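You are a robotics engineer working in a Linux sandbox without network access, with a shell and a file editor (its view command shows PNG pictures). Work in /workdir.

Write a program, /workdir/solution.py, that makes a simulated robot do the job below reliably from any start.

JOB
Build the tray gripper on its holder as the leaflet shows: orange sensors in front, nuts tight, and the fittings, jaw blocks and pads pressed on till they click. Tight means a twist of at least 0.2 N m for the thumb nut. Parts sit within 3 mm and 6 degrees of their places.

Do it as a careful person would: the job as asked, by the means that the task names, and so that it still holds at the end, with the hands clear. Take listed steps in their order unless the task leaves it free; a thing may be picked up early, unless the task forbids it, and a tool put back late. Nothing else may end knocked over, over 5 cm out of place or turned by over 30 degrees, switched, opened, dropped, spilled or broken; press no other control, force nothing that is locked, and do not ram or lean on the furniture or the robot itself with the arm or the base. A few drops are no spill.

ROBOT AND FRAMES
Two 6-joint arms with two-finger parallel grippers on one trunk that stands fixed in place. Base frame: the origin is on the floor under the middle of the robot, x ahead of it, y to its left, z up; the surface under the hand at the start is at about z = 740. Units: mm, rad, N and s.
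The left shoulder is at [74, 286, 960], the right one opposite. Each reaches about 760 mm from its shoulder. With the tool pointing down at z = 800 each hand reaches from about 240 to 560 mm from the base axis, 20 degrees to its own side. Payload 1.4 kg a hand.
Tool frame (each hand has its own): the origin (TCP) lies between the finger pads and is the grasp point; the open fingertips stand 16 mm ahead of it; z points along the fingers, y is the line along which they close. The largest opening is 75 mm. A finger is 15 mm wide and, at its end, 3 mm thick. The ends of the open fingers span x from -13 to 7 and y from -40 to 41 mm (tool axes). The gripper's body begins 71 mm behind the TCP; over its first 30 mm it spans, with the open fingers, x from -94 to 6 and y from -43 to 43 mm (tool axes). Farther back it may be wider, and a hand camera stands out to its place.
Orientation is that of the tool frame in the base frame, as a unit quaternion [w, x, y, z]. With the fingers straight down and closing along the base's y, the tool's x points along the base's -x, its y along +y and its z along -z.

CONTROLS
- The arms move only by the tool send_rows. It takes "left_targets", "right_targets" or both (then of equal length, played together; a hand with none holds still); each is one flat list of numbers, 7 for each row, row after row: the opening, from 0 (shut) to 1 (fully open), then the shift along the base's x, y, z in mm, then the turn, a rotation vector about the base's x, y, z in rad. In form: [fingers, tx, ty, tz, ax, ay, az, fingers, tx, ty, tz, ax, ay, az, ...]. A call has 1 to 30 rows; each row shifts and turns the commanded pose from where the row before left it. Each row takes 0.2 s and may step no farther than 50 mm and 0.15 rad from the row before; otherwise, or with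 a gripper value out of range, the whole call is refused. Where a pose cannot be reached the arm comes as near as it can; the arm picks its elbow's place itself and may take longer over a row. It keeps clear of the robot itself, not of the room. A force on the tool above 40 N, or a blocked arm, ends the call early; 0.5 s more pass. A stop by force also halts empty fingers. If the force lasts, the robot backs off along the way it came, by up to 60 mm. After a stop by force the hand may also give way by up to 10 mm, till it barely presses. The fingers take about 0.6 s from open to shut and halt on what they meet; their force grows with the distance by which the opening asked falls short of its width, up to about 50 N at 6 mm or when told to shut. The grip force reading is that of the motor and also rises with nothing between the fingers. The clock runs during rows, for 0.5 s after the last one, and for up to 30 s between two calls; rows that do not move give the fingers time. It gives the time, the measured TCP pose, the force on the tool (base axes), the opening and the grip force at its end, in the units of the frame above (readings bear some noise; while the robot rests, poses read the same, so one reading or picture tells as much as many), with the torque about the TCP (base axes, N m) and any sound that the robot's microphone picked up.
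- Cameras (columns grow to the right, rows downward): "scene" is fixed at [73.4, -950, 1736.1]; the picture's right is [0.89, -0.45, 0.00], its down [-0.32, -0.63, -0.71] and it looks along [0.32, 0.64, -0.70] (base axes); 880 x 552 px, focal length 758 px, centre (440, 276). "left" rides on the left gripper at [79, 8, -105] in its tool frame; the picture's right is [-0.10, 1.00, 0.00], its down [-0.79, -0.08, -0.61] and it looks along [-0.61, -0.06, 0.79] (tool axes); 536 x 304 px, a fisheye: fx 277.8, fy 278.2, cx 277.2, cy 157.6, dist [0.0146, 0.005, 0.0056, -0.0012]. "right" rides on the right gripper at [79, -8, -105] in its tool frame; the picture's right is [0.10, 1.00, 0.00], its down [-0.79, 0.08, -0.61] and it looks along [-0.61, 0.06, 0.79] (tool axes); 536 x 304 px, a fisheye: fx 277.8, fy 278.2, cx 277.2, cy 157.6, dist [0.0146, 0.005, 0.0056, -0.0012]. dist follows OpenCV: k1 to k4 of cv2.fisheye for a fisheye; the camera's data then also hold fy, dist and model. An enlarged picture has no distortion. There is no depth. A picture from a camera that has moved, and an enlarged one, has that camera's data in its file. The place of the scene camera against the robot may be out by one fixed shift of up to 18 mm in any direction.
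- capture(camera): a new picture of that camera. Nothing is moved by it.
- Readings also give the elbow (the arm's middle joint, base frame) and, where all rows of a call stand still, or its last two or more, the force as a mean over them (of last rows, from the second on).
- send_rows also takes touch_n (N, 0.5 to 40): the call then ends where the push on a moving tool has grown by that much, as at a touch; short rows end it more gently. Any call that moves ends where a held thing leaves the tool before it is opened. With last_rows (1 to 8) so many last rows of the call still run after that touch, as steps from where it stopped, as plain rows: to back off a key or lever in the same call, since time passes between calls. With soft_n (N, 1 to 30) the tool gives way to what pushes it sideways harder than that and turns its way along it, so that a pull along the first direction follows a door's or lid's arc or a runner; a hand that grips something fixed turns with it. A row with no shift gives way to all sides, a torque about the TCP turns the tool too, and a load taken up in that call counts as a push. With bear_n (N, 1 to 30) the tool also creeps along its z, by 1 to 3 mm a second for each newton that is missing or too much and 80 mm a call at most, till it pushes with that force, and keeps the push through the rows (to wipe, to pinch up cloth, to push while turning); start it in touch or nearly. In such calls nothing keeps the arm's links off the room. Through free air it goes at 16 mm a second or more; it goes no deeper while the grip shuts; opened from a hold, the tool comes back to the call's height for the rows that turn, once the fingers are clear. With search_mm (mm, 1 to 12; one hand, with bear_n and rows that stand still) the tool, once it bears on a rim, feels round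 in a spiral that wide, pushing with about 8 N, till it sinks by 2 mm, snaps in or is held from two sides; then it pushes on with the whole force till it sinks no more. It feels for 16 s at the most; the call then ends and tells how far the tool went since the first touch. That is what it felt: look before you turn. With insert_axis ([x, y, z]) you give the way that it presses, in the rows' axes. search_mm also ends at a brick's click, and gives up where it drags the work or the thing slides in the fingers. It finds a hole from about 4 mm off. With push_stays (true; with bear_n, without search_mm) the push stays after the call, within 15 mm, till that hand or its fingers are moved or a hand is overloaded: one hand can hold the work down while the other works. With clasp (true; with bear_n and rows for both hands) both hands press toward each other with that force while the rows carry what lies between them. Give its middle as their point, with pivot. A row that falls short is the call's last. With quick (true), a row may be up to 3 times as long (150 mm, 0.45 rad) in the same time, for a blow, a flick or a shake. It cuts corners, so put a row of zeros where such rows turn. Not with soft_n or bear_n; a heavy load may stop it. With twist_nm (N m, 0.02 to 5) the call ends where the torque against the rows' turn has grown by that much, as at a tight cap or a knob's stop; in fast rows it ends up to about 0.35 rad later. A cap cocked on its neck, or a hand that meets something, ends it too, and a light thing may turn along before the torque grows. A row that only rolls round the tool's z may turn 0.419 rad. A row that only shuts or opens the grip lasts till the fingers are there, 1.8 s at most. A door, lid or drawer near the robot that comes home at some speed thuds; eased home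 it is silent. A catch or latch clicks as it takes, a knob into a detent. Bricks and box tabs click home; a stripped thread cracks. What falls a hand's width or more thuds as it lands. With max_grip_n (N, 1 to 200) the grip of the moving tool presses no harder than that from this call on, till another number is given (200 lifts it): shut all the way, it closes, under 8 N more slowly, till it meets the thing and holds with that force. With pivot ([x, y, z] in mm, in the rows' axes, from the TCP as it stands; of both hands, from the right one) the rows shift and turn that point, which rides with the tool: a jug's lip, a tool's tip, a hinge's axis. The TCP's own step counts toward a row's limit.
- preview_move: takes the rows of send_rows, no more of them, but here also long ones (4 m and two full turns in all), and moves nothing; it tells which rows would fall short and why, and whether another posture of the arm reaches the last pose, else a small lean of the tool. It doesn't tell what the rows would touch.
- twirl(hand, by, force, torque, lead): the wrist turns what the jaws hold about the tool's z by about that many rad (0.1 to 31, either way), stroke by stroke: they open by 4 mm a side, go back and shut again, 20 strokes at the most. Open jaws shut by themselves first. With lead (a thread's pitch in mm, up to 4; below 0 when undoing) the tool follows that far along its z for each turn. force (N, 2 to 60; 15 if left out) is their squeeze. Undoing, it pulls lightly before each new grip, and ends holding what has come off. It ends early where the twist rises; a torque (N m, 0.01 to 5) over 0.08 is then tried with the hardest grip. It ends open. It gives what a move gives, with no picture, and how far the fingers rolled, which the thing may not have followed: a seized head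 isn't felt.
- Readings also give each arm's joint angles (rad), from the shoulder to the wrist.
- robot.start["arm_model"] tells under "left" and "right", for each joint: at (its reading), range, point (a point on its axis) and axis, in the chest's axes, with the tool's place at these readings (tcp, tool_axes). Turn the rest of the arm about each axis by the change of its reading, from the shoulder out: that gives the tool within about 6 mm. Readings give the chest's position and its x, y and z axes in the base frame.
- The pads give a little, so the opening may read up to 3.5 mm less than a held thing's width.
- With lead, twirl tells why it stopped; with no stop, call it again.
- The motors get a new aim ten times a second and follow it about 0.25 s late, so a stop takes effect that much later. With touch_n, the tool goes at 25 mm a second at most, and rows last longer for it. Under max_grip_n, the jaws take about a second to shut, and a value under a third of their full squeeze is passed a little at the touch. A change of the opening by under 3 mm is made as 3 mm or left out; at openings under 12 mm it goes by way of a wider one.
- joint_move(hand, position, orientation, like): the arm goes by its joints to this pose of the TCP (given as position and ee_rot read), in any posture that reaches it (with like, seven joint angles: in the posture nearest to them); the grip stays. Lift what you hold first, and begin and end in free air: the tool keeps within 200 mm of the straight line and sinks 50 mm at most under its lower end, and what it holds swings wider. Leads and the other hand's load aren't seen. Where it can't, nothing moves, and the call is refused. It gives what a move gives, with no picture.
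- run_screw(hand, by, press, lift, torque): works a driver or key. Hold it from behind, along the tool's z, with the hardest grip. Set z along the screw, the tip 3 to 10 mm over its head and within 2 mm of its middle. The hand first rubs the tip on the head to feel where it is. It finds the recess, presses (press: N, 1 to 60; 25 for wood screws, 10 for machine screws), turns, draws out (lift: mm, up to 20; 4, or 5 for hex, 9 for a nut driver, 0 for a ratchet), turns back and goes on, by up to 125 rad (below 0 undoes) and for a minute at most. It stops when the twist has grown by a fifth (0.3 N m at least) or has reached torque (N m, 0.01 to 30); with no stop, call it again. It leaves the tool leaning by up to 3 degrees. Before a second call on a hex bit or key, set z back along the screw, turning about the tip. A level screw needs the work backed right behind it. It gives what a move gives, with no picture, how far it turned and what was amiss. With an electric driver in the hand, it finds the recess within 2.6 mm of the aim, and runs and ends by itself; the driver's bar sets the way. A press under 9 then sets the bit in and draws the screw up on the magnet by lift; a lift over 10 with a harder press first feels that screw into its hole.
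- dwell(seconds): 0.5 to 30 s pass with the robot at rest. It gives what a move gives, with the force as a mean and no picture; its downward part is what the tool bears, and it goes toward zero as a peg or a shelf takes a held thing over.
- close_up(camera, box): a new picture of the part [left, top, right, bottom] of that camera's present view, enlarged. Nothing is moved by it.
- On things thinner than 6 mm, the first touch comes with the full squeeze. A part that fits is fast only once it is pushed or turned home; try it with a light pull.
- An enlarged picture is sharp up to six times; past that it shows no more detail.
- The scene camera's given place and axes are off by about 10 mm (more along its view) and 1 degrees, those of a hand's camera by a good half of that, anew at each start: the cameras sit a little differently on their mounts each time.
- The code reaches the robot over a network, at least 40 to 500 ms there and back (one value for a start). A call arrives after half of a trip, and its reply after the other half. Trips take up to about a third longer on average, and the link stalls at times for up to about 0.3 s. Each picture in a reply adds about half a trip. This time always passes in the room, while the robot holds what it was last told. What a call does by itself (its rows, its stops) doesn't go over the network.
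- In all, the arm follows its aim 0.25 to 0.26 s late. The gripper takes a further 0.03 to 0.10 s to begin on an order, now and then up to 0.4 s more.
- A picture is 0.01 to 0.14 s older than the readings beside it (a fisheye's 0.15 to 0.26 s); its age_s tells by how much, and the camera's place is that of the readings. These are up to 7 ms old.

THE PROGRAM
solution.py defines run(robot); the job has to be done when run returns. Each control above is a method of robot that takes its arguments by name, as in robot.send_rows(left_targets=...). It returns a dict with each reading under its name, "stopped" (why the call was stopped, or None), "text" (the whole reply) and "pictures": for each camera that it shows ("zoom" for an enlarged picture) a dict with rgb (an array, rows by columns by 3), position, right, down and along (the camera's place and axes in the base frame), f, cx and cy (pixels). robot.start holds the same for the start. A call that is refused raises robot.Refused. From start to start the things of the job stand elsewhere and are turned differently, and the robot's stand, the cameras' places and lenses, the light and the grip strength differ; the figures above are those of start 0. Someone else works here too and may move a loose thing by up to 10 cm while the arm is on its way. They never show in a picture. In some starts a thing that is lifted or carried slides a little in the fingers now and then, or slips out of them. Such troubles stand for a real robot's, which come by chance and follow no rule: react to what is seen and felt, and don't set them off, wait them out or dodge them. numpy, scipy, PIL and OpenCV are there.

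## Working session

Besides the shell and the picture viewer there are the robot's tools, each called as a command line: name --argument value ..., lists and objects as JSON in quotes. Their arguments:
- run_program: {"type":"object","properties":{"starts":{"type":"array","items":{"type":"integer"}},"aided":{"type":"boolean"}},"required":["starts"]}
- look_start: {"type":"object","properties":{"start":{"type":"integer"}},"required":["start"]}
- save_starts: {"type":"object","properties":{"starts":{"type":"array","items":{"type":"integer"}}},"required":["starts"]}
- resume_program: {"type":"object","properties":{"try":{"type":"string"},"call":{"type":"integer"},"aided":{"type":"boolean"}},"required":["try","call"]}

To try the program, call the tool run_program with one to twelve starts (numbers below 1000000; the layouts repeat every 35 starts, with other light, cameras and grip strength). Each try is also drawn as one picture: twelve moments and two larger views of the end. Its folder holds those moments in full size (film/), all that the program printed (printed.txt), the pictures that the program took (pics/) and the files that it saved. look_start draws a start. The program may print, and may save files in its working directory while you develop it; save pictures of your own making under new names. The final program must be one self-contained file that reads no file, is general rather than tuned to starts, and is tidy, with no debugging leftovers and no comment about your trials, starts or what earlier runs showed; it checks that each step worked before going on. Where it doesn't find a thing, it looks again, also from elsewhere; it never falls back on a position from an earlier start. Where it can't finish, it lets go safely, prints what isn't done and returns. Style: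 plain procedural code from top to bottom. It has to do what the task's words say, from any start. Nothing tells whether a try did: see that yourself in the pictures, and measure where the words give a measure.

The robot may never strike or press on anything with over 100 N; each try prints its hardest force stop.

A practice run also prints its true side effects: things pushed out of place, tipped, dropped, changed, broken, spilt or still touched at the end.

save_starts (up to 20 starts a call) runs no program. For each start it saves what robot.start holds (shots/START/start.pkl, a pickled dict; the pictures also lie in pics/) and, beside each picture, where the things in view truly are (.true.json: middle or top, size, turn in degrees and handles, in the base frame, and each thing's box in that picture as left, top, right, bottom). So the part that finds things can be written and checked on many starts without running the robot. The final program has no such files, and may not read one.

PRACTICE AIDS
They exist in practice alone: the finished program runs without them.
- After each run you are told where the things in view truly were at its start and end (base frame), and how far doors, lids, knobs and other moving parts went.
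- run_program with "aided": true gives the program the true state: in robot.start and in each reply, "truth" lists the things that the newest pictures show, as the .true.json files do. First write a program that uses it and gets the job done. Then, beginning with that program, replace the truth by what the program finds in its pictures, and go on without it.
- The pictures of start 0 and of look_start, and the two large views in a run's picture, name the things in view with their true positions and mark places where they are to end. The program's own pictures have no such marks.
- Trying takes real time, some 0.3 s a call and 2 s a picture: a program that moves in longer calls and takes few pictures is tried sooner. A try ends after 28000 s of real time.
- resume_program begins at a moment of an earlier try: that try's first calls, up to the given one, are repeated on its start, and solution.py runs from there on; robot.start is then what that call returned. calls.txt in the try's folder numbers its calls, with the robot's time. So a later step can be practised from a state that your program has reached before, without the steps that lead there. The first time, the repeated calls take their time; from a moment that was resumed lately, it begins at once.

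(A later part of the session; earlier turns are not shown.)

View /workdir/dev/end035b.png

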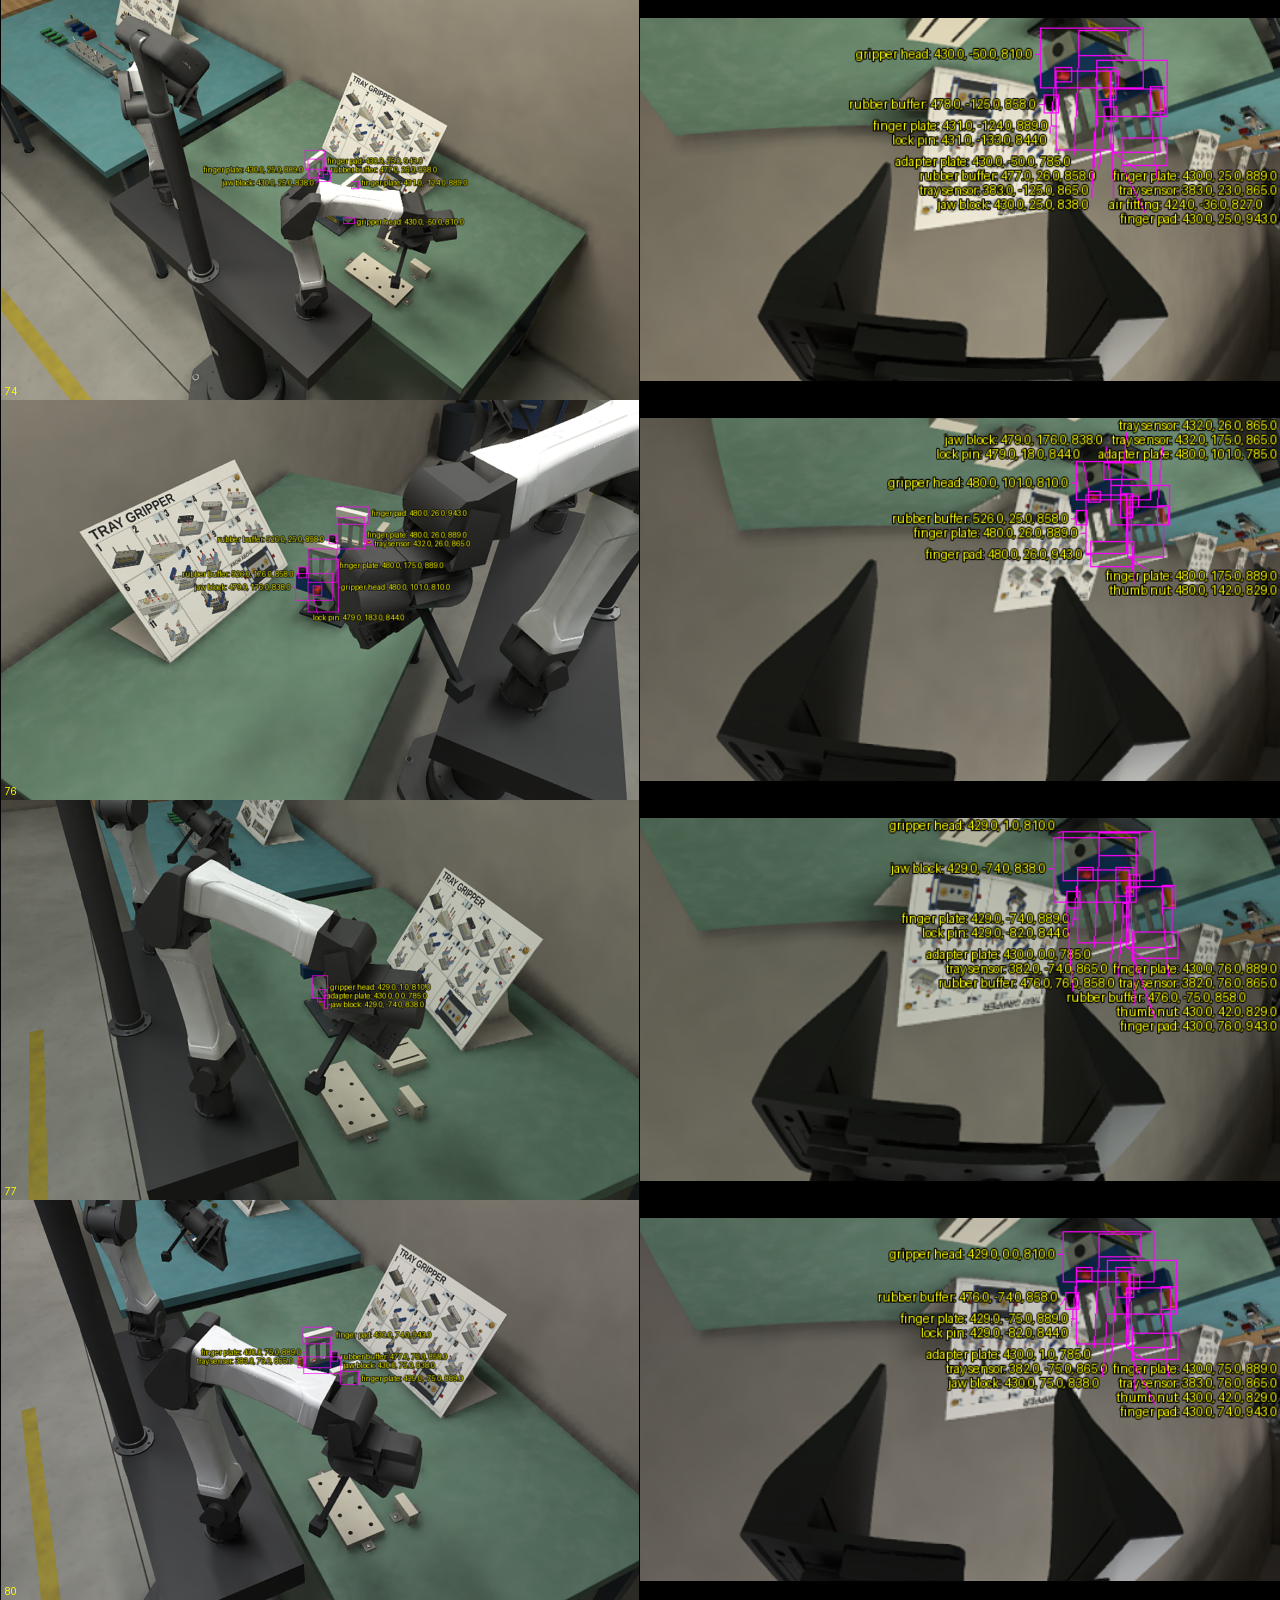

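```bash
cd /workdir && grep -n -i 'fitting' solution.py | head -30; python3 - <<'E'
import glob
from PIL import Image, ImageDraw
M=Image.new('RGB',(400*5,300*4))
for i,s in enumerate((74,76,77,80)):
    p=sorted(glob.glob(f'runs/035_start{s}/pics/*.png'))[-5:]
    for j,f in enumerate(p):
        im=Image.open(f).convert('RGB'); im.thumbnail((400,300))
        ImageDraw.Draw(im).text((5,5),f[9:],fill=(255,255,0))
        M.paste(im,(j*400,i*300))
M.save('dev/end035c.png')
E
```

```text
3:The hand cameras find every thing by fitting its shape to the edges and colours of a picture.
282:    "fitting": shape(*stem(4, 12), rod((0, 0, 12), 8.5, 9, PLAIN, (), 6),
368:    "fitting": dict(rests=tipped(90, 75, 0, 180), colour=BLUE, mass=.02, sides=ROUND, travel=12, resists=5,
389:    ("fitting", tipped(90, 110), (3, 9)), ("pin", tipped(90, 110), (2, 9)))}
393:    "rack": [(kind, shift((x, y, z))) for kind, y, z in (("sensor", -24, 5), ("fitting", 24, 6)) for x in (-24, 24)],
407:    + [("fitting", shift((-6, y, 70)), "head") for y in (-14, 14)]
415:CLICKING = ("fitting", "jaw", "pad")
1204:              "buffer": (100, 1e3), "sensor": (60, 800), "fitting": (25, 400), "pin": (70, 600), "plate": (1500, 2e4),
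```

View /workdir/dev/end035c.png

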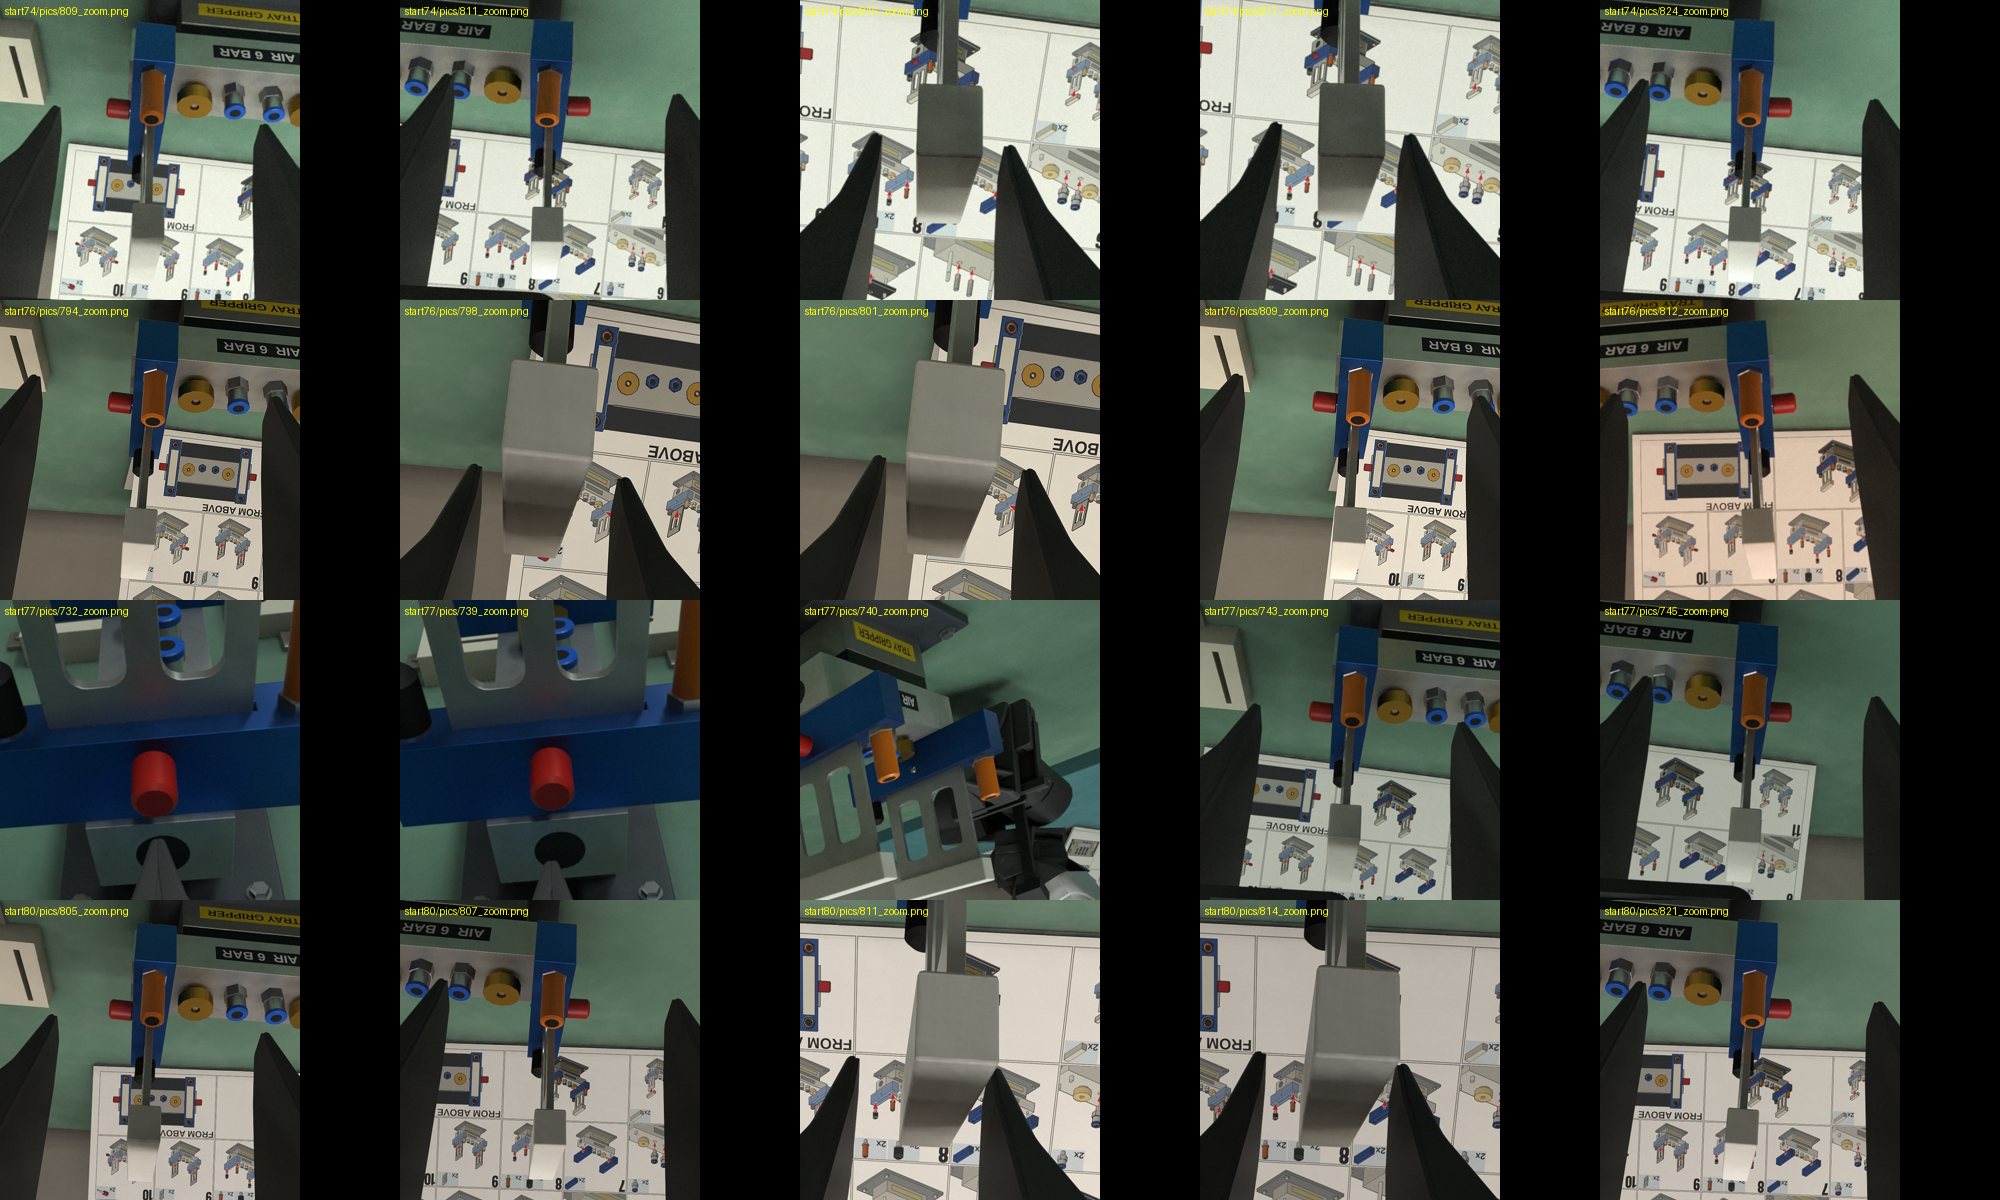

